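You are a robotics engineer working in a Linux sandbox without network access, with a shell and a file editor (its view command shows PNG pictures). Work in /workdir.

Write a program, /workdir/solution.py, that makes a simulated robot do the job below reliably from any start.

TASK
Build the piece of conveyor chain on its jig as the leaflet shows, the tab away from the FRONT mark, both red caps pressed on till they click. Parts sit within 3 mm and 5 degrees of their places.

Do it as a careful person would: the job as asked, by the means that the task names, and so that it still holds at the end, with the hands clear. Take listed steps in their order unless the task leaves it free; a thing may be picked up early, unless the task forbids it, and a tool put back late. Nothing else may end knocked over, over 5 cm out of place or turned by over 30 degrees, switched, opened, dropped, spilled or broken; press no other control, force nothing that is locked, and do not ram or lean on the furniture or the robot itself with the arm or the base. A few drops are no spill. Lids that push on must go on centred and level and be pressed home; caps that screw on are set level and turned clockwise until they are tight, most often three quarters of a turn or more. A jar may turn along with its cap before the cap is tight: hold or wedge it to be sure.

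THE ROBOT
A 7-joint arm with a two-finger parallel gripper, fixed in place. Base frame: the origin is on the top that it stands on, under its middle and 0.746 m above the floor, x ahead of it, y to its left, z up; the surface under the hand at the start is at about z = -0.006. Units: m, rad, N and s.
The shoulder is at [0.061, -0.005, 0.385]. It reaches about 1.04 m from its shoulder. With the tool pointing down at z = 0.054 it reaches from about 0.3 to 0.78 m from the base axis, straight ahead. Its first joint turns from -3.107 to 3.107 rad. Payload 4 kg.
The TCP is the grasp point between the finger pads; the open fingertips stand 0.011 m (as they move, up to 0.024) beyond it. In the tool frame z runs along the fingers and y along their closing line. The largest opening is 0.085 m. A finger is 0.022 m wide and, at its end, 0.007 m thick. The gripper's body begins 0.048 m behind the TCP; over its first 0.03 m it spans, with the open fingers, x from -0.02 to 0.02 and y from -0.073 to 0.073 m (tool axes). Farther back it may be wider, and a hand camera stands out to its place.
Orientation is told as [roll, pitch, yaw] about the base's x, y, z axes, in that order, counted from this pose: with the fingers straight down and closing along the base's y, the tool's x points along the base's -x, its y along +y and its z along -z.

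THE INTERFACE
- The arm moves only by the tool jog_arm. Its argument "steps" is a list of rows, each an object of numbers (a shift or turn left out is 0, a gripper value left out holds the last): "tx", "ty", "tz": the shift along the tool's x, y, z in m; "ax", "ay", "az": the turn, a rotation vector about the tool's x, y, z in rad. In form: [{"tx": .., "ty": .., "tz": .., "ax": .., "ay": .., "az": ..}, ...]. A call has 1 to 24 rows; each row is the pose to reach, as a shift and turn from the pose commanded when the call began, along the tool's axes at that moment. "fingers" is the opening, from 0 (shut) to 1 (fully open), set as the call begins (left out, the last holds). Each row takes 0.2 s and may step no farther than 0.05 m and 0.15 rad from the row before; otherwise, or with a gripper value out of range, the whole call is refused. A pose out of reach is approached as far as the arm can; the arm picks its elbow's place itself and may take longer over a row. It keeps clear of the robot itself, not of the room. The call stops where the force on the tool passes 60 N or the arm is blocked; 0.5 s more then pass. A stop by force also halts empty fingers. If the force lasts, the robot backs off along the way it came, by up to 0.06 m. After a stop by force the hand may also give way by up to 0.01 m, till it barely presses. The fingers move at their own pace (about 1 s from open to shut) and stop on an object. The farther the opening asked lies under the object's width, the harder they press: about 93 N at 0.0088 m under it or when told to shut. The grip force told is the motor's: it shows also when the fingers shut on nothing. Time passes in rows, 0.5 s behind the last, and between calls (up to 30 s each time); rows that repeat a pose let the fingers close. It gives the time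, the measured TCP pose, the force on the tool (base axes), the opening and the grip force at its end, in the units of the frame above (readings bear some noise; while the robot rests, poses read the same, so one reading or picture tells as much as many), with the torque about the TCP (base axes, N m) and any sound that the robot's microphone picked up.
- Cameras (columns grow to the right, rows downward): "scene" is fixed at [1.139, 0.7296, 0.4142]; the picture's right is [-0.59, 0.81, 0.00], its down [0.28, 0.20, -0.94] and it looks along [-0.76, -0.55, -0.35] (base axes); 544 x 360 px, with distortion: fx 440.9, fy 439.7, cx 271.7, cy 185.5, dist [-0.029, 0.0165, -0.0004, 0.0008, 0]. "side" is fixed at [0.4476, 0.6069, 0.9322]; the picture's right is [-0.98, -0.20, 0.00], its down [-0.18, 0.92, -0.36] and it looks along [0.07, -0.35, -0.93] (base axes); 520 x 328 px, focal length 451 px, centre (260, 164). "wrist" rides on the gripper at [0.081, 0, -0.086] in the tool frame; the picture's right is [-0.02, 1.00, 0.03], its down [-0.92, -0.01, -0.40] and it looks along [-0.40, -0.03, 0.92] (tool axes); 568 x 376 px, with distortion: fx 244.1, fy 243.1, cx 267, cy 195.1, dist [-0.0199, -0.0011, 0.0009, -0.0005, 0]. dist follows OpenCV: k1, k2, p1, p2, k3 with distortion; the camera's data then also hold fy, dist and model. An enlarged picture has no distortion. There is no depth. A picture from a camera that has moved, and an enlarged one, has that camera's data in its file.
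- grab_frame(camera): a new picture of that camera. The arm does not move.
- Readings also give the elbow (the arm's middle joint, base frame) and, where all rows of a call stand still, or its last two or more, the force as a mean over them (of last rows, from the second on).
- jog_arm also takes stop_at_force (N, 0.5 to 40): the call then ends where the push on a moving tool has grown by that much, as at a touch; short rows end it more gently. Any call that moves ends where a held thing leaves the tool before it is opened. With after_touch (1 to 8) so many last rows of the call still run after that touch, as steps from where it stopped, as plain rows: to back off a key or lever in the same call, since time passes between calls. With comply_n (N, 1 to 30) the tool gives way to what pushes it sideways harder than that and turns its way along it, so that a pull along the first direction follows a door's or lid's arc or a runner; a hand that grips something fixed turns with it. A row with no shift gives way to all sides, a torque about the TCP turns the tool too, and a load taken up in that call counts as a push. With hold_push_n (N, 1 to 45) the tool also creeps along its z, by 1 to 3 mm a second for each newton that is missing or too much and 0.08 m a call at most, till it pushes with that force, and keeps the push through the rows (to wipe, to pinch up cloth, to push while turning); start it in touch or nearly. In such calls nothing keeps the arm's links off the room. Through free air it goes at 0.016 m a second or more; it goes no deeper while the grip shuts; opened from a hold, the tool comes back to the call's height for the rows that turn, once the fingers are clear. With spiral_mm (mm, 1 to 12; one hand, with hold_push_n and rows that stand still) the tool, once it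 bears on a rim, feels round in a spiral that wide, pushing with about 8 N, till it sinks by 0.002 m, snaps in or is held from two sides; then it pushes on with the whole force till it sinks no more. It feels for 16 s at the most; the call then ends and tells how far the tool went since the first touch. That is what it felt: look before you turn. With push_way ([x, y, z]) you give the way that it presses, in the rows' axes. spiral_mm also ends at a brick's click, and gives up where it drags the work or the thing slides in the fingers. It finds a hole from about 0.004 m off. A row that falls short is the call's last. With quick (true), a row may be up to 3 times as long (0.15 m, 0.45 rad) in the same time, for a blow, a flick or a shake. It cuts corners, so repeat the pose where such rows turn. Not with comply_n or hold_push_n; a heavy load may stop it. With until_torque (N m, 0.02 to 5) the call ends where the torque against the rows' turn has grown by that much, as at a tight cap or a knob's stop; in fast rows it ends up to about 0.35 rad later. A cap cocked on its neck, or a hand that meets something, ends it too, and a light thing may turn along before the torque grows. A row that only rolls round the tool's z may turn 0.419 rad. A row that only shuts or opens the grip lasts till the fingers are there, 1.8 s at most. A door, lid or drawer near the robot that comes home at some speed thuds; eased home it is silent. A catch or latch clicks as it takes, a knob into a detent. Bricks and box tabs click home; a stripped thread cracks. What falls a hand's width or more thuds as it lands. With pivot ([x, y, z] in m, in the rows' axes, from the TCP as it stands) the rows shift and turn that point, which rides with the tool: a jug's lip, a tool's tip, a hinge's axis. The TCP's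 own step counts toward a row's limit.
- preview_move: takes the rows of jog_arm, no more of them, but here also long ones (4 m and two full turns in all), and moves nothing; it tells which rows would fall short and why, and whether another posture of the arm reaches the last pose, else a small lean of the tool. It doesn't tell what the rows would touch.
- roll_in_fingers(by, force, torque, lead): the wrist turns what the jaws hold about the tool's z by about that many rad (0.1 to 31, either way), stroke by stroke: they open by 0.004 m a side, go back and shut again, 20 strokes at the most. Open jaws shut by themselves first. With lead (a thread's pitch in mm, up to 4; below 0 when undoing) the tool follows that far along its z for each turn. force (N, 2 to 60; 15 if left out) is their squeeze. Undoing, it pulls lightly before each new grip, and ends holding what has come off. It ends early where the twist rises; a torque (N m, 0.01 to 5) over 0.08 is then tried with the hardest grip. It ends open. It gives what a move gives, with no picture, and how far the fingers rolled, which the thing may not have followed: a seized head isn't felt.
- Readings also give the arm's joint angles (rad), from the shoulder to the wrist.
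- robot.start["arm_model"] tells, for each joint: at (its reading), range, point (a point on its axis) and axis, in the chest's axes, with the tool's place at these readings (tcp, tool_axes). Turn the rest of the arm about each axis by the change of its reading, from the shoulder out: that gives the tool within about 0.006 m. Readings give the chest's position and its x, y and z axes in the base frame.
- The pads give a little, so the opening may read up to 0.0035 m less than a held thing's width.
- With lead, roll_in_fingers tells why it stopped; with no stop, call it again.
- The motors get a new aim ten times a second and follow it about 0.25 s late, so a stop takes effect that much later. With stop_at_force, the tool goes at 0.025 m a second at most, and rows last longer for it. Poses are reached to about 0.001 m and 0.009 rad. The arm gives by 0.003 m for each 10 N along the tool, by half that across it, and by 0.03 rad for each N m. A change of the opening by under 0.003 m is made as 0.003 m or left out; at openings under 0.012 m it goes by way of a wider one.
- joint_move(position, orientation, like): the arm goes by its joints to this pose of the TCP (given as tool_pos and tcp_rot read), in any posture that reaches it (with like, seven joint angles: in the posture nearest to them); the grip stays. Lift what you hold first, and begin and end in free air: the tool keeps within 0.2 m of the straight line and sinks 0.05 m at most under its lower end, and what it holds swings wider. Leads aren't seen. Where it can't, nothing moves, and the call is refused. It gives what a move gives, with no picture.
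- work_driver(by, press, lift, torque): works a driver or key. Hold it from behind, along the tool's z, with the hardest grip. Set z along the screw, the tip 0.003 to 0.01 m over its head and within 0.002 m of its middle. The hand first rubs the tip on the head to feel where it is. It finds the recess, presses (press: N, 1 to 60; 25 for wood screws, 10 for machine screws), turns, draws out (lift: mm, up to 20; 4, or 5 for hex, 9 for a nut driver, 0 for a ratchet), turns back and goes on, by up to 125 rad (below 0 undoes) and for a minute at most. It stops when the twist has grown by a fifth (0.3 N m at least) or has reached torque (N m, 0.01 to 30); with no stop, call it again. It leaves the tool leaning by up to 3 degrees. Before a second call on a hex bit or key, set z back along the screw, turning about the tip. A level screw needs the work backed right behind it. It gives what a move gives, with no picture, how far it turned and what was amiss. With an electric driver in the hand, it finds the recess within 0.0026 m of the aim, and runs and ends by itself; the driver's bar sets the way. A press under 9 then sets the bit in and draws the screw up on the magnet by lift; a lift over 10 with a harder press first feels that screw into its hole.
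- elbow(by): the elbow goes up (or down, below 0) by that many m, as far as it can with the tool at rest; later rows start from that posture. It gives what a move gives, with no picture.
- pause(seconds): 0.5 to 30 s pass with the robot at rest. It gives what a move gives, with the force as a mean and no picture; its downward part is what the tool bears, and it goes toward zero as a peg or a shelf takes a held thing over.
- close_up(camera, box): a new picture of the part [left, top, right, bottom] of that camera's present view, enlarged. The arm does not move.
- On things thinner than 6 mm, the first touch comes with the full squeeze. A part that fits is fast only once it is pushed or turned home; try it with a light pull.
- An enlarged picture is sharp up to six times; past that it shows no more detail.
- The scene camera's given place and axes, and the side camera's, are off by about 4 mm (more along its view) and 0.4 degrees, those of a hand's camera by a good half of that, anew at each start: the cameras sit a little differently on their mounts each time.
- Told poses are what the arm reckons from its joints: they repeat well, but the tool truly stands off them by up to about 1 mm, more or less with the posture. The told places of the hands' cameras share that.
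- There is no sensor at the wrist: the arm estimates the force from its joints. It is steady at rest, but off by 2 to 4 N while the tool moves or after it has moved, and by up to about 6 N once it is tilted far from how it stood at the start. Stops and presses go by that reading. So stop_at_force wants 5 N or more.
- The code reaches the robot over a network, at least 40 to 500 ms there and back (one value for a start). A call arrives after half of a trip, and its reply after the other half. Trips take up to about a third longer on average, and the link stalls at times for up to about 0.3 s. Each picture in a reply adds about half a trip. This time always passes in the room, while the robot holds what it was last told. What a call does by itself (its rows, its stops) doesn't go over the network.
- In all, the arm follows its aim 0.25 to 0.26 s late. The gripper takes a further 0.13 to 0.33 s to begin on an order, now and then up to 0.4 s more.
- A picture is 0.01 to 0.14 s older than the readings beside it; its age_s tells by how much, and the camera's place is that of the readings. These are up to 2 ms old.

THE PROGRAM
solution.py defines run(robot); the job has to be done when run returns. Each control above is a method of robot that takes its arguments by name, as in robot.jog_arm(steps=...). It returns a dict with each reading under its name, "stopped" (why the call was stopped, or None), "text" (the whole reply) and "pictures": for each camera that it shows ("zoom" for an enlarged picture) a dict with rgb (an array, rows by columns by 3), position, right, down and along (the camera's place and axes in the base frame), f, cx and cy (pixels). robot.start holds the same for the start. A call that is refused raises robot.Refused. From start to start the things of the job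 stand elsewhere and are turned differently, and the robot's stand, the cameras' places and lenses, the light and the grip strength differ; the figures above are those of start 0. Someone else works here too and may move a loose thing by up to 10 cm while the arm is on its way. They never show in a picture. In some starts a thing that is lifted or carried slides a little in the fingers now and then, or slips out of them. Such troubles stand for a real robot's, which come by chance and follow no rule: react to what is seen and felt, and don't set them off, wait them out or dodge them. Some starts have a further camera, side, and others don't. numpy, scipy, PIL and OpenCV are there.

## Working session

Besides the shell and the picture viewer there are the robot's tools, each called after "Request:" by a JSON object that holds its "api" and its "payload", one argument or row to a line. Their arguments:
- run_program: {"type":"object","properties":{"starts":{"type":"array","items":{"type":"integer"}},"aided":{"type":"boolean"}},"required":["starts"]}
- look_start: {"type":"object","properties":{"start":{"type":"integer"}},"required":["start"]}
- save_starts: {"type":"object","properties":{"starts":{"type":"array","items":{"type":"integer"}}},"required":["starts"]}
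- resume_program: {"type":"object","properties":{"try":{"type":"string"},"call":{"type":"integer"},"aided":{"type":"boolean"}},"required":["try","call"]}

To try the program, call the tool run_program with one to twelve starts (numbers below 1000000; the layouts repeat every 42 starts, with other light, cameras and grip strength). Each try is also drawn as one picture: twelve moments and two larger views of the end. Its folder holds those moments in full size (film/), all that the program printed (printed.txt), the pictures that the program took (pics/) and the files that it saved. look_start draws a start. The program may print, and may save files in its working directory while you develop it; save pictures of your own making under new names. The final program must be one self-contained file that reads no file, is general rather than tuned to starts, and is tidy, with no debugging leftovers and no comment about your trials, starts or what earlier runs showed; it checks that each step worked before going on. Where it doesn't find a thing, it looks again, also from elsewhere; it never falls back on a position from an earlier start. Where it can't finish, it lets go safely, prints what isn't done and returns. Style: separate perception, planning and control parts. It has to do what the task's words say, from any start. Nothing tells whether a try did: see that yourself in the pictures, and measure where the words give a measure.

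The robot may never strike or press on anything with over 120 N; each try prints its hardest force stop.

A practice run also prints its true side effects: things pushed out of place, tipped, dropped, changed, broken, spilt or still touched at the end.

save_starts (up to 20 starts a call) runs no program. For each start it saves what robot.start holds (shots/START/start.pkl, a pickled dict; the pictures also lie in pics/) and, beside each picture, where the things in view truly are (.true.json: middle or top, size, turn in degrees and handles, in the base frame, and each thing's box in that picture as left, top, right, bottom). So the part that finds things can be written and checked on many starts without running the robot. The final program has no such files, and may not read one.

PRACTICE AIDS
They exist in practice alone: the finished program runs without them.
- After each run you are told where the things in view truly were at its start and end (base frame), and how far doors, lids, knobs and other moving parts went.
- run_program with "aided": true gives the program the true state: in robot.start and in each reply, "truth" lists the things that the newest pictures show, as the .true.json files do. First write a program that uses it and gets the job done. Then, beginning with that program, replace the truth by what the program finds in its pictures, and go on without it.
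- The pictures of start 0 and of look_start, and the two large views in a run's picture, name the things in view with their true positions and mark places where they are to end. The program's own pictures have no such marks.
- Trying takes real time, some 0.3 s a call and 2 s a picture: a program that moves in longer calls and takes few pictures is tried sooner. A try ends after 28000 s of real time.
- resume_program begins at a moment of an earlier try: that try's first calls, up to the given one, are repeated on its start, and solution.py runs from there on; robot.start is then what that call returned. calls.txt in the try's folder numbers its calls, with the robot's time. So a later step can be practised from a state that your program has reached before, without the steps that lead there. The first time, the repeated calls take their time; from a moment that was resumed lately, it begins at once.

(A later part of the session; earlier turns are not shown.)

```bash
cd /workdir && cat src/30_view.py src/35_calib.py
```

```text
# =============================================================================
# Perception: pictures and edge fitting
# =============================================================================


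def camera_pose(picture):
    axes = np.c_[picture["right"], picture["down"], picture["along"]]
    return make_pose(picture["position"], Rotation.from_matrix(axes).as_matrix())


class View:
    """A picture with its camera. `hand` is the gripper as it stood then."""

    def __init__(self, picture, pose=None, hand=None):
        self.rgb = picture["rgb"]
        self.pose = camera_pose(picture) if pose is None else pose
        self.hand = hand
        self.focal = np.array([picture["f"], picture.get("fy", picture["f"])])
        self.centre = np.array([picture["cx"], picture["cy"]]) - 0.5
        self.size = np.array(self.rgb.shape[1::-1])
        self.reductions = {}

    @property
    def eye(self):
        return self.pose[:3, 3]

    @cached_property
    def tones(self):
        """Smoothed log intensities, in which light and colour cast are mere offsets."""
        return cv2.GaussianBlur(np.log(self.rgb.astype(np.float32) + 20), (0, 0), 0.9)

    @cached_property
    def gradients(self):
        return cv2.Sobel(self.tones, -1, 1, 0) / 8, cv2.Sobel(self.tones, -1, 0, 1) / 8

    def reduced(self, factor):
        """The same view with pixels about that many times as wide."""
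        factor = int(round(factor))
        if factor <= 1:
            return self
        if factor not in self.reductions:
            width, height = self.size // factor
            rgb = cv2.resize(self.rgb[:height * factor, :width * factor], (width, height), interpolation=cv2.INTER_AREA)
            (f, fy), (cx, cy) = self.focal / factor, (self.centre + 0.5) / factor
            self.reductions[factor] = View(dict(rgb=rgb, f=f, fy=fy, cx=cx, cy=cy), self.pose, self.hand)
        return self.reductions[factor]

    def project(self, points, pose=None):
        pose = self.pose if pose is None else pose
        local = (points - pose[:3, 3]) @ pose[:3, :3]
        return local[..., :2] / np.maximum(local[..., 2:], 1e-3) * self.focal + self.centre

    def project_shifted(self, points, shifts):
        """The pixels of the points (rows) at each of the shifts (columns)."""
        lens = self.pose[:3, :3] @ np.r_[np.eye(2, 3) * self.focal[:, None], [(*self.centre, 1)]]
        rays, steps = ((points - self.eye) @ lens).astype(np.float32), (shifts @ lens).astype(np.float32)
        columns, rows, depths = (rays[:, k, None] + steps[..., k] for k in range(3))
        return np.dstack([columns / depths, rows / depths])

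    def on_plane(self, pixels, height):
        """Where the pixels' rays meet a level plane."""
        flat = (np.atleast_2d(pixels) - self.centre) / self.focal
        rays = np.c_[flat, np.ones(len(flat))] @ self.pose[:3, :3].T
        return self.eye + rays * (height - self.eye[2]) / np.minimum(rays[:, 2:], -1e-3)

    def pixel_size(self, point):
        """The width of a pixel at the point's distance."""
        return max((point - self.eye) @ self.pose[:3, 2], 0.02) / self.focal[0]

    def sees(self, points, covers=()):
        """Which points are in the frame and behind neither the hand nor one of the covers?"""
        pixels = self.project(points)
        seen = np.all((pixels > 3) & (pixels < self.size - 4), axis=1)
        for body, margin in [(self.hand, 0.8)] * (self.hand is not None) + [(cover, 0.1) for cover in covers]:
            seen[seen] = ~body.hides(points[seen], self.eye, margin)
        return seen

    def edge_normals(self, points, tangents):
        pixels = self.project(points)
        along = unit(self.project(points + 1e-4 * tangents) - pixels)
        return pixels, along[:, ::-1] * (1, -1)

    def contrast(self, pixels, normals):
        """The change of colour across each edge point (rows) at each of its trial places (columns)."""
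        across_x, across_y = (sample(image, pixels) for image in self.gradients)
        normals = normals.astype(np.float32)
        return across_x * normals[:, 0, None, None] + across_y * normals[:, 1, None, None]


def sample(image, pixels):
    return cv2.remap(image, pixels.astype(np.float32), None, cv2.INTER_LINEAR)


@dataclass
class Sighting:
    """Edge points of a drawing, and where one picture shows them."""
    view: View
    points: np.ndarray
    pixels: np.ndarray
    normals: np.ndarray

    def errors(self, body, camera=None):
        return ((self.view.project(body.to_world(self.points), camera) - self.pixels) * self.normals).sum(1)


EDGE_FAINT, EDGE_BOLD, EDGE_STRONG = 0.025, 0.05, 0.12


def expected_edges(view, body, covers=()):
    """The body's edge points (in its drawing) that the view should show, with their directions."""
    points, tangents = body.shape.visible_edges(body.to_drawing(view.eye))
    seen = view.sees(body.to_world(points), covers)
    return points[seen], tangents[seen]


def match_edges(view, body, edges, reach, least=EDGE_FAINT):
    """Looks across each expected edge, as far as the reach, for the picture's own edge."""
    points, tangents = edges
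    pixels, normals = view.edge_normals(body.to_world(points), tangents @ body.pose[:3, :3].T)
    if not len(points):
        return Sighting(view, points, pixels, normals)
    span = max(2, int(np.ceil(reach / view.pixel_size(body.position))))
    steps = np.arange(-span - 1, span + 2)
    line = pixels[:, None] + normals[:, None] * steps[None, :, None]
    beside = 1.5 * normals[:, None, ::-1] * (1, -1)
    strength = norm(sum(view.contrast(line + k * beside, normals) for k in (-1, 0, 1)), axis=2) / 3
    before, here, after = strength[:, :-2], strength[:, 1:-1], strength[:, 2:]
    merit = np.sqrt(np.minimum(here, EDGE_STRONG)) * np.exp(-(steps[1:-1] / span) ** 2)
    merit[(here <= before) | (here < after) | (here < least)] = 0
    best = np.arange(len(points)), merit.argmax(1)
    bend = np.minimum(before[best] - 2 * here[best] + after[best], -1e-9)
    offset = steps[1:-1][best[1]] + 0.5 * (before[best] - after[best]) / bend
    found = merit[best] > 0
    return Sighting(view, points[found], (pixels + normals * offset[:, None])[found], normals[found])


def softened(errors, width):
    """Residuals whose squares give a Cauchy loss."""
    return np.sign(errors) * width * np.sqrt(np.log1p((errors / width) ** 2))


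def freedom(x=0.0, y=0.0, z=0.0, roll=0.0, pitch=0.0, yaw=0.0, scale=0.0):
    """How far a fit may stray from its guess: millimetres, degrees and percent."""
    return np.array([x * MM, y * MM, z * MM, roll * DEG, pitch * DEG, yaw * DEG, scale / 100])


def varied(body, change, frame):
    """The body shifted and turned along the frame's axes, about its origin, and rescaled."""
    motion = frame @ make_pose(change[:3], turn(*change[3:6])) @ inv(frame)
    return Body(body.shape, motion @ body.pose, body.scale * (1 + change[6]))


def fit_edges(views, guess, spread, reaches, covers=(), frame=None):
    """Moves the guess till its edges lie on the pictures'. The reaches (mm) narrow step by step."""
    frame = make_pose(guess.position) if frame is None else frame
    basis = np.diag(spread)[:, spread > 0]
    state, body = np.zeros(basis.shape[1]), guess
    for reach in reaches:
        sightings = [match_edges(view, body, expected_edges(view, body, covers), reach * MM) for view in views]
        widths = [max(0.7, 0.3 * reach * MM / view.pixel_size(body.position)) for view in views]

        def residuals(trial):
            moved = varied(guess, basis @ trial, frame)
            return np.concatenate([3 * trial] + [softened(s.errors(moved), w) / w for s, w in zip(sightings, widths)])

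        state = least_squares(residuals, state, method="lm", max_nfev=6 * (len(state) + 1)).x
        body = varied(guess, basis @ state, frame)
    return body


def shown_edges(view, body, edges, least=EDGE_FAINT):
    """The normals of those of the edges that the picture shows just where they are expected."""
    tolerance = max(1.0, 0.25 * MM / view.pixel_size(body.position))
    sighting = match_edges(view, body, edges, 0.4 * MM, least)
    return sighting.normals[np.abs(sighting.errors(body)) < tolerance]


def edge_support(view, body, covers=(), fewest=25):
    """The share of the expected edge points, or of the fewest that will do, that the picture shows."""
    edges = expected_edges(view, body, covers)
    return len(shown_edges(view, body, edges)) / max(len(edges[0]), fewest)


def unclaimed(view, bodies):
    """An image that is 1 where an edge would belong to none of the bodies, and 0 elsewhere."""
    image = np.ones(view.size[::-1], np.float32)
    for body in bodies:
        points, tangents = expected_edges(view, body, [other for other in bodies if other is not body])
        strokes = view.project(body.to_world(np.stack([points - 3.5 * tangents, points + 3.5 * tangents], axis=1)))
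        width = int(min(2.5 + 1.2 * MM / view.pixel_size(body.position), 12))
        cv2.polylines(image, list(np.round(strokes).astype(np.int32)), False, 0, width)
        for label in (mark for mark in body.shape.marks if mark.colour and len(points)):
            cv2.fillConvexPoly(image, np.round(view.project(body.to_world(label.rim(True)[0]))).astype(np.int32), 0)
    return image


def two_way_count(normals, weights):
    """The sum of the edges' weights (rows) if they run every way alike, and less the more they run one way."""
    xx, xy, yy = (normals[:, [0, 0, 1]] * normals[:, [0, 1, 1]]).T @ weights
    return 2 * np.sqrt(np.maximum(xx * yy - xy ** 2, 0))


def own_support(view, body, covers, free):
    """As edge_support, but of bold edges in the free parts of the picture, and in both of its directions."""
    points, tangents = expected_edges(view, body, covers)
    pixels, normals = view.edge_normals(body.to_world(points), tangents @ body.pose[:3, :3].T)
    columns, rows = np.round(pixels).astype(int).T
    own = free[rows, columns] > 0
    shown = shown_edges(view, body, (points[own], tangents[own]), EDGE_BOLD)
    return two_way_count(shown, np.ones(len(shown))) / max(two_way_count(normals, own), 25)


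def edge_scores(view, body, shifts, step, covers=()):
    """How much edge the picture has under the body at each of the shifts, which lie about a step apart."""
    points, tangents = expected_edges(view, body, covers)
    if len(points) < 12:
        return np.zeros(len(shifts))
    thin = slice(None, None, 1 + len(points) // 120)
    world = body.to_world(points[thin])
    _, normals = view.edge_normals(world, tangents[thin] @ body.pose[:3, :3].T)
    coarse = view.reduced(step / view.pixel_size(body.position) / 1.5)
    return boldness(coarse.contrast(coarse.project_shifted(world, shifts), normals)).mean(0)


def boldness(contrast):
    return np.sqrt(np.minimum(norm(contrast, axis=-1) / EDGE_STRONG, 1))


def slide_search(view, body, radius, step, covers=()):
    """Level shifts of the body within the radius, and their edge scores."""
    steps = np.arange(-round(radius / step), round(radius / step) + 1) * step
    shifts = grid(steps, steps, [0.0])
    return shifts, edge_scores(view, body, shifts, step, covers)


def plan_view(view, centre, half, cell):
    """The picture laid flat on the level plane through the centre: points, tones and what is seen."""
    steps = np.arange(-half, half, cell)
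    points = grid(steps, steps, [0.0]) + centre
    shape = len(steps), len(steps)
    tones = sample(view.tones, view.project(points).reshape(*shape, 2))
    return points.reshape(*shape, 3), tones, view.sees(points).reshape(shape)


def greenness(tones):
    return tones[..., 1] - (tones[..., 0] + tones[..., 2]) / 2


def bench_mask(tones, seen):
    """The green top, as the greener of the two main populations of a plan view."""
    green = greenness(tones)
    level = np.percentile(green[seen], 88)
    return seen & (green > level - np.clip((level - np.percentile(green[seen], 10)) / 2, 0.04, 0.12))


def guess_work_centre(view):
    """The middle of the small things that stand on the green top within reach, or None."""
    points, tones, seen = plan_view(view, (0.0, 0.0, 0.0), 1.0, 0.004)
    distance = norm(points, axis=2)
    top = ndimage.binary_opening(bench_mask(tones, seen & (distance > 0.25) & (distance < 1.0)))
    labels, count = ndimage.label(ndimage.binary_fill_holes(top) & ~top)
    sizes = np.bincount(labels.ravel())
    spots = [points[labels == k].mean(0) for k in range(1, count + 1) if 40 < sizes[k] < 2500]
    return np.median(spots, axis=0) if spots else None


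def find_jig(view, centre):
    """The jig in a wide picture: a blue-grey bar amid green that the drawing fits. Or None."""
    cell = 0.005
    points, tones, seen = plan_view(view, (*centre[:2], 0.007), 0.55, cell)
    if seen.sum() < 2000:
        return None
    top = bench_mask(tones, seen)
    blueness = tones[..., 2] - tones[..., 1]
    blue = seen & ~top & (blueness > np.median(blueness[top]) + 0.1)
    offsets = grid(*[np.arange(-34, 35) * cell / MM] * 2, [5.0])
    candidates = []
    for yaw in np.arange(0, np.pi, 5 * DEG):
        gap = Prism(-999, 999, a=125, b=40).distance(offsets @ turn(z=yaw)).reshape(69, 69)
        inside, around = gap < 0, (gap > 0) & (gap < 30)
        score = (cv2.filter2D(blue.astype(np.float32), -1, inside / inside.sum())
                 * cv2.filter2D(top.astype(np.float32), -1, around / around.sum()))
        where = np.unravel_index(score.argmax(), score.shape)
        candidates.append((score[where], yaw, points[where] - (0, 0, 0.012)))
    fits = []
    for _, yaw, position in sorted(candidates, key=lambda c: -c[0])[:3]:
        guess = facing_label(view, Body(JIG, level_pose(position, yaw), 1.02))
        fits.append(fit_edges([view], guess, freedom(20, 20, yaw=8, scale=6), (10, 8, 6, 4, 3, 2)))
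    best = max(fits, key=lambda jig: edge_support(view, jig))
    return best if edge_support(view, best) > 0.5 and max(c[0] for c in candidates) > 0.3 else None


def facing_label(view, jig):
    """The jig, turned end for end if the bright FRONT label is on its other side."""
    patch = grid(np.linspace(-22, 22, 12), np.linspace(-5, 5, 5) + JIG_LABEL.y, [JIG_LABEL.z1])
    ways = [jig, jig.at(jig.pose @ level_pose((0, 0, 0), np.pi))]
    return max(ways, key=lambda way: sample(view.tones, view.project(way.to_world(patch))[None])[..., 0].mean())


def calibrate(views, mount, jig):
    """Fits the camera's mount and the jig's pose and size to pictures taken from several sides.

    The mount's height along the tool stays as told, because upright views can't show it.
    Returns the mount, the jig and the edge support of the worst picture.
    """
    sightings = []
    for view in views:
        shifts, scores = slide_search(view, jig, 0.014, 0.002)
        alone = fit_edges([view], jig.at(shifted(jig.pose, *shifts[scores.argmax()])),
                          freedom(10, 10, 10, yaw=4, scale=2), (5, 4, 3, 2, 1))
        sightings.append(match_edges(view, alone, expected_edges(view, alone), MM))
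    mount_spread, jig_spread = freedom(3, 3, 0, 0.3, 0.3, 0.3)[:6], freedom(30, 30, 30, yaw=10, scale=10)
    arm_spread = 0.25 * MM

    def unpack(state):
        change = state[:6] * mount_spread
        fitted = mount @ make_pose(change[:3] @ mount[:3, :3], turn(*change[3:]))
        cameras = [shifted(view.hand.pose @ fitted, *slack * arm_spread)
                   for view, slack in zip(views, state[13:].reshape(-1, 3))]
        return fitted, varied(jig, state[6:13] * jig_spread, make_pose(jig.position)), cameras

    def residuals(state):
        _, body, cameras = unpack(state)
        errors = np.concatenate([sighting.errors(body, camera) for sighting, camera in zip(sightings, cameras)])
        return np.r_[2 * state, softened(errors, 0.7) / 0.7]

    solution = np.zeros(13 + 3 * len(views))
    for _ in range(3):
        solution = least_squares(residuals, solution, method="lm").x
        found_mount, found_jig, poses = unpack(solution)
        for view, pose in zip(views, poses):
            view.pose = pose
        sightings = [match_edges(view, found_jig, expected_edges(view, found_jig), MM) for view in views]
    return found_mount, found_jig, min(edge_support(view, found_jig) for view in views)
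```

```bash
cd /workdir && cat src/40_parts.py
```

```text
# =============================================================================
# Perception: finding things
# =============================================================================


class Palette:
    """Tells colours apart under the present light, against the white of the jig's label."""

    def __init__(self, views, jig):
        label = jig.to_world(grid(np.linspace(-24, 24, 30), np.linspace(-6, 6, 8) + JIG_LABEL.y, [JIG_LABEL.z1]))
        around = jig.to_world(grid(np.linspace(-150, 150, 30), (-110, -90, -70, 70, 90, 110), [0]))
        self.white = np.percentile(self._tones(views, label), 75, axis=0)
        bench = np.median(self._tones(views, around), axis=0) - self.white
        self.bench_warmth, self.bench_light = min(bench[0] - bench[1], -0.1), bench.mean()

    @staticmethod
    def _tones(views, points):
        return np.vstack([sample(view.tones, view.project(points)[None])[0][view.sees(points)] for view in views])

    def masks(self, view):
        tones = view.tones - self.white.astype(np.float32)
        warmth, blueness, light = tones[..., 0] - tones[..., 1], tones[..., 2] - tones[..., 1], tones.mean(2)
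        not_green = warmth > self.bench_warmth * 0.45
        grey = not_green & (warmth < 0.12) & (blueness > -0.1)
        return {"red": warmth > 0.33,
                "yellow": not_green & (warmth < 0.33) & (warmth - blueness > 0.2),
                "wood": (warmth > 0.06) & (warmth < 0.5) & (warmth - blueness > 0.15),
                "black": grey & (light < -0.4) | (light < self.bench_light - 0.35) & (warmth < 0.12),
                "steel": grey & (light > -1.0),
                "paper": grey & (light > -0.4)}


POOR_MERIT, FAIR_MERIT, SURE_MERIT = 0.45, 0.52, 0.72
ASKEW_PENALTY = 0.1


@dataclass(eq=False)
class Part:
    """A part as it was last seen, and how well the picture bore it out.

    If it seemed propped up on something, `flat` is where it would be if it lay squarely after all.
    It is `confirmed` once pictures from several sides agree on it.
    """
    kind: Kind
    body: Body
    merit: float = 0.0
    flat: Body = None
    confirmed: bool = False

    @property
    def sure(self):
        """One picture is enough only for a part that shows well and stands upright."""
        return self.confirmed or bool(self.merit > SURE_MERIT and not self.flat and tilt_of(self.body.pose) < 2 * DEG)


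def best_of(parts):
    return max(parts, key=lambda part: part.merit)


def shown_skin(body, eye):
    """Points on the faces that show their colour to the eye, and the colours.

    Faces that look downward, and the sides of steel, mirror the bench instead.
    """
    points, colours = body.shape.skin
    world = body.to_world(points)
    upward = body.distance(world + (0, 0, MM)) / MM > np.where(colours == "steel", 0.6, -0.25)
    shown = upward & ~body.shape.hides(points, body.to_drawing(eye))
    return world[shown], colours[shown]


def colour_agreement(view, masks, body, covers=()):
    """The share of the body's visible faces that have their colour, in the worst of its colours."""
    points, colours = shown_skin(body, view.eye)
    seen = view.sees(points, covers)
    columns, rows = np.round(view.project(points)).astype(int).T
    shares = [masks[colour][rows[which], columns[which]].mean()
              for colour in set(colours) if (which := seen & (colours == colour)).sum() > 3]
    return min(shares, default=0.5)


def colour_scores(view, masks, body, shifts):
    """A quick measure of the colour agreement at each of the shifts."""
    points, colours = shown_skin(body, view.eye)
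    if not len(points) or not len(shifts):
        return np.full(len(shifts), 0.5)
    thin = slice(None, None, 1 + len(points) // 14)
    rows = zip(colours[thin], view.project_shifted(points[thin], shifts))
    return np.mean([sample(masks[colour].view(np.uint8), pixels[None])[0] for colour, pixels in rows], axis=0)


def resting(shape, scale, roll):
    """The shape lying with that roll on a level top, its middle over the origin."""
    body = Body(shape, make_pose(axes=turn(x=roll * DEG)), scale)
    low, high = body.corners.min(0), body.corners.max(0)
    return body.at(shifted(body.pose, *-(low + high)[:2] / 2, -low[2]))


def middle_of(body):
    return body.to_world((body.shape.corners.min(0) + body.shape.corners.max(0)) / 2)


def end_for_end(body):
    """The body turned over about its x, in the same room."""
    return body.at(body.pose @ make_pose((0, 0, body.shape.corners[:, 2].max() * MM * body.scale), turn(x=np.pi)))


def rough_poses(sketch, model, spots, yaws, covers):
    """Tries the model at all spots and yaws. Gives the best try in each patch, best first."""
    patches = np.unique(np.floor(spots / (0.036, 0.036, 0.004)), axis=0, return_inverse=True)[1].ravel()
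    tries = []
    for patch in range(patches.max() + 1):
        here = spots[patches == patch]
        middle, best = here.mean(0), (0.0, None)
        for yaw in yaws:
            body = model.at(level_pose(middle, yaw) @ model.pose)
            colour = colour_scores(sketch.view, sketch.masks, body, here - middle)
            shifts, colour = here[colour > 0.45] - middle, colour[colour > 0.45]
            if len(shifts):
                scores = sketch.closeness(*sketch.outline(body, 100, covers), shifts, 0.004) * (2 + colour) / 3
                if scores.max() > best[0]:
                    best = scores.max(), body.at(shifted(body.pose, *shifts[scores.argmax()]))
        if best[0] > 0.42:
            tries.append(best)
    bodies = [body for _, body in sorted(tries, key=lambda entry: -entry[0])]
    return [body for k, body in enumerate(bodies)
            if all(norm(body.position - better.position) > 0.007 for better in bodies[:k])]


def shows_wrong_end(view, cap):
    """Is a dark bore to be seen where the cap's shut end should be, or none at its open end?"""
    facing = unit(view.eye - middle_of(cap)) @ cap.pose[:3, 2]
    height = CAP.corners[:, 2].max() * (facing > 0)
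    inner, outer = (cap.to_world(Prism(height, height, r).rim(True)[0]) for r in (3.0, 5.6))
    if abs(facing) < 0.3 or view.sees(outer).mean() < 0.8:
        return False
    middle, rim = (np.median(sample(view.tones, view.project(ring)[None])[..., 0]) for ring in (inner, outer))
    return (rim - middle > 0.17) == (facing > 0)


def merit_of(view, masks, body, covers=()):
    """How well the picture bears the body out, from 0 to 1."""
    merit = edge_support(view, body, covers) * min(1.0, 0.3 + colour_agreement(view, masks, body, covers) * 1.2)
    return 0.65 * merit if body.shape is CAP and shows_wrong_end(view, body) else merit


def fit_part(sketch, guess, covers, earlier=()):
    """The part near the guess: lying squarely or, if that fits much better, propped up on something."""
    view, masks = sketch.view, sketch.masks
    yaw = 8 if guess.kind.period or tilt_of(guess.body.pose) > 0.5 else 0

    def settled(start, reaches):
        body = fit_edges([view], start, freedom(4, 4, 0.6, yaw=yaw), reaches, covers, make_pose(middle_of(start)))
        return Part(guess.kind, body, merit_of(view, masks, body, covers))

    part = settled(guess.flat or guess.body, (3, 2, 1, 0.6))
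    if part.merit < 0.8:
        _, start = shaken([sketch], guess.flat or guess.body, covers, LEVEL_SHAKE)
        part = best_of([part, settled(start, (1.2, 0.6))])
    if part.merit > 0.88:
        return part
    start = guess.body if guess.flat else part.body
    askew = fit_edges([*earlier, view], start, freedom(6, 6, 10, 12, 12, yaw), (4, 3, 2.5, 2, 1.5), covers)
    askew = fit_edges([view], askew, freedom(2, 2, 2, 4, 4, yaw), (1, 0.6), covers)
    return best_of([part, Part(guess.kind, askew, merit_of(view, masks, askew, covers) - ASKEW_PENALTY, part.body)])


def coloured_spots(view, mask, spots, small_only):
    """The spots with some of the mask's colour about them, leaving out wide areas of it if asked."""
    if not len(spots):
        return spots
    width = int(np.clip(0.048 / view.pixel_size(spots.mean(0)), 4, 120))
    mask = mask.astype(np.uint8)
    if small_only:
        mask -= cv2.morphologyEx(mask, cv2.MORPH_OPEN, np.ones((width, width), np.uint8))
    density = cv2.blur(mask.astype(np.float32), (width // 2, width // 2))
    columns, rows = np.clip(view.project(spots + (0, 0, 0.008)), 0, view.size - 1).astype(int).T
    return spots[density[rows, columns] > 0.12]


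def near_colour(view, masks, kind, points):
    """Which of the points have some of the kind's colours about them in the picture?"""
    mask = np.any([masks[colour] for colour in set(kind.shape.skin[1])], axis=0).astype(np.float32)
    width = int(np.clip(0.03 * view.focal[0] / view.eye[2], 4, 120))
    columns, rows = np.clip(view.project(points), 0, view.size - 1).astype(int).T
    return cv2.blur(mask, (2 * width, 2 * width) if kind.period else (width, width))[rows, columns] > 0.06


SEARCH_STEP = 0.003


def find_parts(sketch, kind, scale, spots, covers, rolls):
    """The parts of one kind that rest on any of the spots, with any of the rolls."""
    found = []
    for roll in rolls if len(spots) else ():
        period = kind.period if roll % 180 == 0 else 2 * np.pi
        yaws = np.arange(0, max(period, 0.01), 7.5 * DEG if kind.period else 15 * DEG)
        guesses = rough_poses(sketch, resting(kind.shape, scale, roll), spots, yaws, covers)
        found += [fit_part(sketch, Part(kind, guess), covers) for guess in guesses[:10]]
    return [part for part in found
            if part.merit > FAIR_MERIT and sketch.view.sees(part.body.corners, covers).mean() > 0.5]


def all_turns(kind):
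    """Axes for a part of the kind that cover, coarsely, every way that it can be turned."""
    step = 22.5 * DEG
    for tilt in np.arange(5 if kind.two_sided else 9) * step:
        ways = max(1, round(kind.period * np.sin(tilt) / step))
        period = 2 * np.pi if np.sin(tilt) > 0.1 else max(kind.period, 0.01)
        for way, yaw in product(range(ways), np.arange(0, period, 10 * DEG if kind.period else 15 * DEG)):
            yield turn(z=yaw) @ turn(x=tilt) @ turn(z=kind.period * way / ways)


class Sketch:
    """The edges in a view that belong to no known thing, as the distance to the nearest one of each direction."""

    DIRECTIONS = 12

    def __init__(self, view, masks, known):
        self.view, self.masks, self.free = view, masks, unclaimed(view, known)
        x, y = view.gradients
        xx, xy, yy = (cv2.GaussianBlur((a * b).sum(2), (0, 0), 1) for a, b in ((x, x), (x, y), (y, y)))
        angles, strength = np.arctan2(2 * xy, xx - yy) / 2, np.sqrt(np.hypot(2 * xy, xx - yy))
        pixels, across = np.dstack(np.meshgrid(*map(np.arange, view.size))), np.dstack([np.cos(angles), np.sin(angles)])
        beside = np.maximum(sample(strength, pixels + across), sample(strength, pixels - across))
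        edges = (strength > np.maximum(beside, 0.7 * EDGE_FAINT)) & (self.free > 0)
        self.distances = np.array([
            cv2.distanceTransform((~edges | (np.abs(np.sin(angles - angle)) > 0.26)).view(np.uint8), cv2.DIST_L2, 3)
            for angle in np.arange(self.DIRECTIONS) * np.pi / self.DIRECTIONS])

    def outline(self, body, count, covers=None):
        """About so many of the body's edge points, with their normals in the picture."""
        points, tangents = (body.shape.visible_edges(body.to_drawing(self.view.eye)) if covers is None
                            else expected_edges(self.view, body, covers))
        thin = slice(None, None, 1 + len(points) // count)
        world = body.to_world(points[thin])
        return world, self.view.edge_normals(world, tangents[thin] @ body.pose[:3, :3].T)[1]

    def closeness(self, points, normals, shifts, reach):
        """How near the outline lies to edges of its own direction at each shift: from 0, beyond the reach, to 1."""
        if len(points) < 8:
            return np.zeros(shifts.shape[-2])
        pixels = (self.view.project_shifted(points, shifts) + 0.5).astype(np.int32)
        columns, rows = (np.clip(pixels[..., k], 0, self.view.size[k] - 1) for k in range(2))
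        directions = np.round(np.arctan2(normals[:, 1:], normals[:, :1]) / np.pi * self.DIRECTIONS).astype(int)
        gaps = self.distances[directions % self.DIRECTIONS, rows, columns] * self.view.pixel_size(points.mean(0))
        whole = max(two_way_count(normals, np.ones(len(points))), 0.7 * len(points), 25)
        return two_way_count(normals, np.maximum(1 - gaps / reach, 0)) / whole


def strewn_poses(sketches, kind, scale, middles):
    """Tries the part, turned every way, at all the middles. Gives the tries that all sketches bear out best."""
    centre, tries, kept = middles.mean(0), [], []
    for axes in all_turns(kind):
        body = Body(kind.shape, make_pose(axes=axes), scale)
        body = body.at(shifted(body.pose, *centre - middle_of(body)))
        shifts, misses = middles - centre, np.zeros(len(middles))
        for sketch, limit in zip(sketches, (0.9, 1.1, 1.3)):
            misses += 1 - colour_scores(sketch.view, sketch.masks, body, shifts)
            shifts, misses = shifts[misses < limit], misses[misses < limit]
        if not len(shifts):
            continue
        scores = sum(sketch.closeness(*sketch.outline(body, 60), shifts, 0.004) for sketch in sketches) - 0.3 * misses
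        for _ in range(2):
            best = shifts[scores.argmax()]
            tries.append((scores.max(), best, body))
            scores[norm(shifts - best, axis=1) < 0.015] = -1
    for _, shift, body in sorted(tries, key=lambda entry: -entry[0]):
        if len(kept) < 48 and sum(norm(other - shift) < 0.015 for other, _ in kept) < 20:
            kept.append((shift, body))
    return [body.at(shifted(body.pose, *shift)) for shift, body in kept]


LEVEL_SHAKE, FREE_SHAKE = (0.5, 0.5, 0, 0, 0, 0.5), (0.4, 0.4, 0.8, 0.8, 0.8, 0.5)


def shaken(sketches, body, covers, shake=FREE_SHAKE):
    """Shakes the body, ever more gently, toward where it fits the sketches best. Gives that fit and the body."""
    random, radius = np.random.default_rng(0), norm(body.corners - middle_of(body), axis=1).mean()
    for reach in np.array([4, 4, 3.2, 2.6, 2.1, 1.7, 1.4, 1.2]) * MM:
        changes = random.normal(size=(300, 6)) * shake * reach / np.repeat((1, radius), 3)
        middle, scores = middle_of(body), 0
        for sketch in sketches:
            points, normals = sketch.outline(body, 100, covers)
            shifts = changes[:, :3] + np.cross(changes[:, 3:], points[:, None] - middle)
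            scores = scores + sketch.closeness(points, normals, shifts, reach)
        body = varied(body, np.r_[changes[np.argsort(-scores)[:6]].mean(0), 0], make_pose(middle))
    return scores.max(), body


def find_strewn(sketches, kind, guesses, covers):
    """The parts that the guesses lead to and that the sketches, taken from several sides, bear out."""
    found = []
    for _, body in sorted((shaken(sketches, guess, covers) for guess in guesses), key=lambda fit: -fit[0])[:12]:
        body = fit_edges([sketch.view for sketch in sketches], body, freedom(3, 3, 5, 8, 8, 8), (1.2, 0.8, 0.6),
                         covers, make_pose(middle_of(body)))
        merit = np.mean([merit_of(sketch.view, sketch.masks, body, covers) for sketch in sketches])
        own = np.median([own_support(sketch.view, body, covers, sketch.free) for sketch in sketches])
        if merit > FAIR_MERIT and own > POOR_MERIT:
            found.append(Part(kind, body, merit, confirmed=True))
    return found


def slid_poses(view, guess, pads):
    """The likeliest ways for a held body to have slid and swung between the pads."""
    shifts = grid(np.arange(-12, 13), [0], np.arange(-8, 25)) * MM @ pads[:3, :3].T
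    tries = []
    for swing, spin in product(np.arange(-36, 37, 4) * DEG, (0, -4 * DEG, 4 * DEG)):
        body = varied(guess, np.array([0, 0, 0, 0, swing, spin, 0]), pads)
        scores = edge_scores(view, body, shifts, MM)
        tries.append((scores.max(), body.at(shifted(body.pose, *shifts[scores.argmax()]))))
    return [body for _, body in sorted(tries, key=lambda entry: -entry[0])[:12]]


def distinct(parts):
    """Of the finds that claim the same room, only the best, best first. A bush link also passes for a bare plate."""
    kept = []
    for part in sorted(parts, key=lambda part: -part.merit - 0.15 * (part.kind is BUSH_LINKS) - 0.2 * part.confirmed):
        if all(np.mean(other.body.distance(part.body.corners) < 0.003) < 0.2
               and norm((middle_of(other.body) - middle_of(part.body))[:2]) > 0.014 for other in kept):
            kept.append(part)
    return kept


def largest_blob(mask, closing):
    mask = cv2.morphologyEx(mask.astype(np.uint8), cv2.MORPH_OPEN, np.ones((3, 3), np.uint8))
    mask = cv2.morphologyEx(mask, cv2.MORPH_CLOSE, np.ones((closing, closing), np.uint8))
    labels, _ = ndimage.label(mask)
    sizes = np.bincount(labels.ravel(), minlength=2)[1:]
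    return np.argwhere(labels == sizes.argmax() + 1)[:, ::-1].astype(float)


def find_rest(view, masks, height, known=None):
    """The wooden rest of the inner plates. Where the picture shows too little of it, the known one."""
    pixels = largest_blob(masks["wood"], 1)
    if not len(pixels):
        return known
    middle = view.on_plane(pixels, height + REST_BOARD * MM).mean(0)
    if len(pixels) * view.pixel_size(middle) ** 2 < 0.005:
        return known
    steps = np.arange(-0.09, 0.09, 0.006)
    spots = grid(steps, steps, [0.0]) + middle
    board = grid(np.linspace(-47, 47, 9), np.linspace(-90, 90, 17), [0.0]) * MM
    yaws, wood = np.arange(0, np.pi, 5 * DEG), masks["wood"].astype(np.float32) - 0.4
    shares = np.array([sample(wood, view.project((board @ turn(z=yaw).T)[:, None] + spots)).mean(0) for yaw in yaws])
    if shares.max() < 0.15:
        return known
    yaw, spot = np.unravel_index(shares.argmax(), shares.shape)
    guess = Body(REST, level_pose(spots[spot] - (0, 0, REST_BOARD * MM), yaws[yaw]))
    rest = fit_edges([view], guess, freedom(10, 10, yaw=8), (8, 6, 4, 3, 2, 1))
    if known is None:
        return rest
    tries = [(known, 0.1), (fit_edges([view], known, freedom(3, 3, yaw=2), (4, 2, 1)), 0.05), (rest, 0.0)]
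    return max(tries, key=lambda entry: merit_of(view, masks, entry[0]) + entry[1])[0]


LEAFLET_SLANT = 60 * DEG


def find_leaflet(views, palette, jig):
    """The leaflet as a board that leans away from the jig, from its lower edge. Or None."""
    sheets = []
    for view in views:
        paper = palette.masks(view)["paper"].copy()
        paper[paper] = view.sees(view.on_plane(np.argwhere(paper)[:, ::-1], jig.position[2]), [jig, STAND])
        pixels = largest_blob(paper, 5)
        if len(pixels) * view.pixel_size(jig.position) ** 2 > 0.003:
            sheets.append(view.on_plane(pixels[::3], jig.position[2]) - jig.position)
    if not sheets:
        return None
    paper = np.vstack(sheets)
    yaws = np.arange(0, 2 * np.pi, DEG)
    gaps = [np.percentile(paper @ turn(z=yaw)[:, 1], 0.5) for yaw in yaws]
    axes, gap = turn(z=yaws[np.argmax(gaps)]), max(gaps)
    foot = paper[paper @ axes[:, 1] < gap + 0.025] @ axes[:, 0]
    if gap < 0.08 or np.ptp(foot) > 0.8:
        return None
    half = np.ptp(foot) / 2 / MM + 5
    origin = jig.position + axes @ ((foot.min() + foot.max()) / 2, gap, 0)
    board = Shape([Prism(-170, 3, a=half, b=175, y=175)])
    return Body(board, make_pose(origin, axes @ turn(x=LEAFLET_SLANT)))
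```

```bash
cd /workdir && cat src/45_scene.py src/50_reach.py
```

```text
class Scene:
    """What is known of the bench: the jig with what is built on it, and everything loose."""

    def __init__(self, jig, palette):
        self.jig, self.palette = jig, palette
        self.floor = jig.position[2]
        self.rest = self.leaflet = None
        self.loose = []
        self.built = []

    def seated(self, seat):
        """The seat's part as it should sit."""
        return Body(seat.kind.shape, make_pose(self.jig.to_world((seat.x, 0, seat.z)), self.jig.pose[:3, :3]),
                    self.jig.scale)

    def assembly(self, without=None):
        return [self.jig] + [self.seated(seat) for seat in self.built if seat is not without]

    def fixed(self):
        """The things that a loose part can lie on."""
        return self.assembly() + [self.rest] * (self.rest is not None)

    def vacant_seats(self):
        return [seat for seat in SEATS if seat not in self.built]

    def top_seats(self):
        """The built seats whose parts have nothing on top of them yet."""
        return [seat for seat in self.built if all(
            other.z <= seat.z or gap_between(self.seated(other), self.seated(seat)) > 0.002 for other in self.built)]

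    def nearest(self, kind, point):
        """The nearest loose part of the kind; a doubtful one only where there is no sure one."""
        return min((part for part in self.loose if part.kind is kind), default=None,
                   key=lambda part: (not part.sure, norm(part.body.position - point)))

    def in_the_way(self, seat):
        """The loose parts that lie where the seat's part has to come down."""
        return [part for part in self.loose if gap_in_rising(self.seated(seat), part.body) < 0.003]

    def wanted(self, kind):
        """How many parts of the kind are still to be fitted."""
        return sum(seat.kind is kind for seat in self.vacant_seats())

    def surplus(self, kind):
        """How many more loose parts of the kind are known for sure than are wanted."""
        return sum(part.kind is kind and part.sure for part in self.loose) - self.wanted(kind)

    def lacks(self, kind):
        return self.surplus(kind) < 0

    def doubtful(self, kind):
        """The loose parts of the kind that aren't known for sure, the likeliest first."""
        return sorted((part for part in self.loose if part.kind is kind and not part.sure), key=lambda p: -p.merit)

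    def bodies(self, without=None):
        fixtures = [body for body in (STAND, self.rest, self.leaflet) if body is not None]
        return self.assembly(without) + fixtures + [part.body for part in self.loose if part is not without]

    def covers(self, point, without=None):
        """What stands near enough to the point to hide it."""
        return [body for body in self.bodies(without)
                if body is not self.rest and body is not self.leaflet and body.distance(point) < 0.07]

    def spots(self, centre, half_x, half_y):
        """Where parts can rest in a patch that lies square with the jig: on the bench, and on jig or rest."""
        offsets = grid(np.arange(-half_x, half_x, SEARCH_STEP), np.arange(-half_y, half_y, SEARCH_STEP), [0.0])
        points = offsets @ self.jig.pose[:3, :3].T + (*centre[:2], self.floor)
        taken = self.jig.distance(points + (0, 0, 0.003)) < 0
        raised = [points[taken] + (0, 0, JIG.solids[0].z1 * MM * self.jig.scale)]
        if self.rest is not None:
            on_rest = self.rest.distance(points + (0, 0, 0.003)) < 0
            on_rails = on_rest & (np.abs(self.rest.to_drawing(points)[:, 0]) < 20)
            raised += [points[on_rails] + (0, 0, REST_TOP * MM), points[on_rest & ~on_rails] + (0, 0, REST_BOARD * MM)]
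            taken |= on_rest
        return points[~taken], np.vstack(raised)

    def update(self, view, centre, half_x, half_y, fallen=None):
        """Takes in what the picture shows of a patch. Parts of the kind `fallen` may lie any way up."""
        masks, covers = self.palette.masks(view), self.assembly() + [STAND]
        self.rest = find_rest(view, masks, self.floor, self.rest)
        sketch, screens = Sketch(view, masks, self.fixed()), [STAND] + [self.leaflet] * (self.leaflet is not None)
        low, raised = (spots[view.sees(spots, screens)] for spots in self.spots(centre, half_x, half_y))
        found = []
        for kind in filter(self.wanted, KINDS):
            grey, mask = kind.colour in ("black", "steel"), masks[kind.colour]
            if kind is fallen:
                spots = np.vstack([low, raised])
                spots, rolls = spots[near_colour(view, masks, kind, spots + (0, 0, 0.01))], kind.lies
            else:
                spots, rolls = coloured_spots(view, mask, np.vstack([low, raised]), grey), kind.lies[:1]
            found += find_parts(sketch, kind, self.jig.scale, spots, covers, rolls)
        self.loose = [part for known in self.loose if (part := self.seen_again(sketch, known, covers))]
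        free, accepted = sketch.free, []
        for part in distinct([part for part in self.loose + found if self.has_room(part.body)]):
            if part in self.loose or own_support(view, part.body, covers, free) > POOR_MERIT:
                free = free * unclaimed(view, [part.body])
                accepted.append(part)
        self.add(accepted)

    @staticmethod
    def seen_again(sketch, known, covers):
        """What is known of a loose part after this picture, or None if it is gone."""
        if sketch.view.sees(known.body.corners, covers).mean() < 0.9:
            return known
        part = fit_part(sketch, known, covers)
        if part.merit < POOR_MERIT:
            return None
        stayed = norm((part.flat or part.body).corners - known.body.corners, axis=1).max() < 0.002
        return known if stayed and (known.confirmed or known.merit > part.merit) else part

    def add(self, parts):
        """Adds finds to the loose parts. Doubtful ones go once there are enough sure ones."""
        self.loose = distinct([part for part in self.loose + parts if self.has_room(part.body)])
        self.loose = [part for part in self.loose if part.sure or self.lacks(part.kind)]

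    def add_strewn(self, views, kind, centre, half):
        """Takes in a part that lies or leans anyhow on other things, from pictures of several sides."""
        doubtful = [part for part in self.doubtful(kind) if norm((middle_of(part.body) - centre)[:2]) < half]
        self.loose = [part for part in self.loose if part not in doubtful]
        others = self.fixed() + [part.body for part in self.loose if part.sure and self.surplus(part.kind) <= 0]
        sketches = [Sketch(view, self.palette.masks(view), others) for view in views]
        steps = np.arange(-half, half, SEARCH_STEP)
        middles = grid(steps, steps, np.arange(0.003, 0.1, 0.006)) + (*centre[:2], self.floor)
        gaps = np.min([body.distance(middles) for body in others] + [middles[:, 2] - self.floor], axis=0)
        middles = middles[(gaps > -0.006) & (gaps < 0.027)]
        for sketch in sketches:
            middles = middles[near_colour(sketch.view, sketch.masks, kind, middles)]
        guesses = strewn_poses(sketches, kind, self.jig.scale, middles[:30000]) if len(middles) else []
        guesses += [self.seated(replace(seat, z=z)) for seat in self.vacant_seats() if seat.kind is kind
                    for z in np.arange(seat.z, PIN_TOP + 3, 6)]
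        self.add(find_strewn(sketches, kind, guesses + [part.body for part in doubtful], self.assembly()))

    def has_room(self, body):
        """Could a loose part be there, sunk neither in the bench, nor in the rest, nor in the assembly?"""
        points = np.vstack([body.corners, body.to_world(body.shape.skin[0])])
        heights = points[:, 2] - self.floor
        if self.rest is not None:
            heights -= REST_BOARD * MM * (self.rest.distance(points * (1, 1, 0) + (0, 0, self.floor + 0.003)) < 0)
        inside = np.min([other.distance(points) for other in self.assembly()], axis=0)
        return heights.min() > -0.011 and np.mean(inside < -0.003) < 0.1 and not any(
            norm(middle_of(other) - middle_of(body)) < 0.012 for other in self.assembly() if other.shape is body.shape)

    def refit_part(self, view, part, earlier):
        """Measures a loose part again in a closer picture."""
        covers = self.covers(part.body.position, part)
        shifts, scores = slide_search(view, part.body, 0.006, 0.0015, covers)
        guess = part.body.at(shifted(part.body.pose, *shifts[(scores - 8 * norm(shifts, axis=1)).argmax()]))
        guesses = [replace(part, body=guess)] + [Part(CAPS, end_for_end(guess))] * (part.kind is CAPS)
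        sketch = Sketch(view, self.palette.masks(view), [])
        return best_of(fit_part(sketch, guess, covers, earlier) for guess in guesses)

    def refit_jig(self, view, also_hiding=()):
        """Measures the jig again, so that it shares the arm's error in its present posture."""
        covers = self.assembly()[1:] + list(also_hiding)
        jig = fit_edges([view], self.jig.at(shifted(self.jig.pose, z=self.floor - self.jig.position[2])),
                        freedom(1.5, 1.5, 0.3, yaw=0.2), (2, 1.2, 0.7), covers)
        if edge_support(view, jig, covers) > 0.4:
            self.jig = jig

    def fit_held(self, view, kind, guess, slack):
        """The part between the pads. With slack it may have slid along them and swung about their closing line."""
        pads, fewest = view.hand.pose @ make_pose((0, 0, 0.012)), max(0.9 * len(expected_edges(view, guess)[0]), 25)
        if slack:
            bodies = [fit_edges([view], start, freedom(3, 0.7, 3, 0.5, 8, 3), (3, 2, 1.2, 0.7, 0.4), frame=pads)
                      for start in [guess] + slid_poses(view, guess, pads)]
        else:
            bodies = [fit_edges([view], guess, freedom(1, 0.7, 0.6, 0.5, 1.5, 2), (2, 1.2, 0.7, 0.4), frame=pads)]
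        return best_of(Part(kind, body, edge_support(view, body, fewest=fewest)) for body in bodies)

    def fit_seated(self, view, seat, also_hiding=()):
        """The part on its seat, or higher up on its pins, as the picture shows it."""
        covers, masks, fits = self.assembly(without=seat) + list(also_hiding), self.palette.masks(view), []
        for height in np.arange(0, 80 - seat.z, 3) * MM:
            guess = self.seated(seat)
            body = fit_edges([view], guess.at(shifted(guess.pose, z=height)),
                             freedom(0.4, 0.4, 2, 3, 3, 1), (2, 1.2, 0.7, 0.4), covers)
            fits.append(Part(seat.kind, body, merit_of(view, masks, body, covers) - ASKEW_PENALTY * (height > 0)))
            if fits[-1].merit > 0.75:
                break
        return best_of(fits)

    def sits_well(self, part, seat):
        offset = norm(middle_of(part.body) - middle_of(self.seated(seat)))
        return part.merit > POOR_MERIT and offset < 0.002 and tilt_of(part.body.pose) < 4 * DEG

# =============================================================================
# Planning
# =============================================================================


def tool_axes(yaw, lean=(0.0, 0.0)):
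    """Fingers down, turned by the yaw, then leaned by a level rotation vector."""
    return turn(*lean) @ turn(z=yaw) @ TOOL_DOWN


def yaw_and_lean(tool):
    lean = turn_between((0, 0, -1), tool[:3, 2])
    return yaw_of(turn(*-lean) @ tool[:3, :3] @ TOOL_DOWN), lean[:2]


class Reach:
    """What the arm can reach with its elbow up and its forearm clear of the one tall obstacle."""

    def __init__(self, start):
        model = start["arm_model"]
        joints = np.array(model["point"])
        self.shoulder = joints[1] + start["chest position"]
        self.upper_arm, self.forearm = norm(joints[3] - joints[1]), norm(joints[5] - joints[3])
        self.hand = norm(model["tcp"] - joints[5])
        self.obstacle = None

    def wrist(self, tool):
        return tool[:3, 3] - self.hand * tool[:3, 2]

    def azimuth(self, point):
        return np.arctan2(point[1] - self.shoulder[1], point[0] - self.shoulder[0])

    def twist(self, tool):
        """About the last joint's angle: 0 with the camera on the side away from the robot."""
        return wrap(np.pi + yaw_and_lean(tool)[0] - self.azimuth(self.wrist(tool)))

    def elbow(self, tool):
        """Where the elbow is at its highest."""
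        span = self.wrist(tool) - self.shoulder
        length, way = norm(span), unit(span)
        cosine = min((length ** 2 + self.upper_arm ** 2 - self.forearm ** 2) / (2 * length * self.upper_arm), 1)
        upward = unit((0, 0, 1) - way[2] * way)
        return self.shoulder + self.upper_arm * (cosine * way + np.sqrt(1 - cosine ** 2) * upward)

    def forearm_gap(self, tool):
        """The room round the forearm's axis, with the elbow up or swung into line with the tool."""
        wrist, ends = self.wrist(tool), np.array([self.elbow(tool) - self.wrist(tool), -self.forearm * tool[:3, 2]])
        return self.obstacle.distance(wrist + np.linspace(0, 1, 6)[:, None, None] * ends).min()

    def strain(self, tool):
        """0 for an easy pose, 1 at the edge of what the arm can do, infinite beyond."""
        wrist, twist = self.wrist(tool), abs(self.twist(tool))
        length, longest = norm(wrist - self.shoulder), self.upper_arm + self.forearm
        if (not 0.26 < length < longest - 0.007 or unit(wrist - self.elbow(tool)) @ tool[:3, 2] < np.cos(1.9)
                or self.obstacle and self.forearm_gap(tool) < 0.06):
            return np.inf
        return max(0.0, (length - longest + 0.032) / 0.025, (0.30 - length) / 0.04, twist - 2.3, 10 * (twist - 2.8))


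def viewpoints(reach, mount, target, distance, yaws, slant=12 * DEG):
    """Reachable tool poses that aim the hand camera at the target, the easiest first.

    The line of sight is slanted that far from the tool's z, toward the fingers.
    """
    in_tool = mount[:3, 3] + distance * np.array([-np.sin(slant), 0, np.cos(slant)])
    outward = turn(z=reach.azimuth(target))[:2, :2] @ (0, -1)
    ranked = []
    for order, yaw in enumerate(yaws):
        for lean in np.arange(-40, 61, 5) * DEG:
            axes = tool_axes(yaw, lean * outward)
            tool = make_pose(target - axes @ in_tool, axes)
            ranked.append((abs(lean) + 0.2 * reach.strain(tool) + 0.03 * order, tool))
    return [tool for cost, tool in sorted(ranked, key=lambda entry: entry[0]) if np.isfinite(cost)]
```

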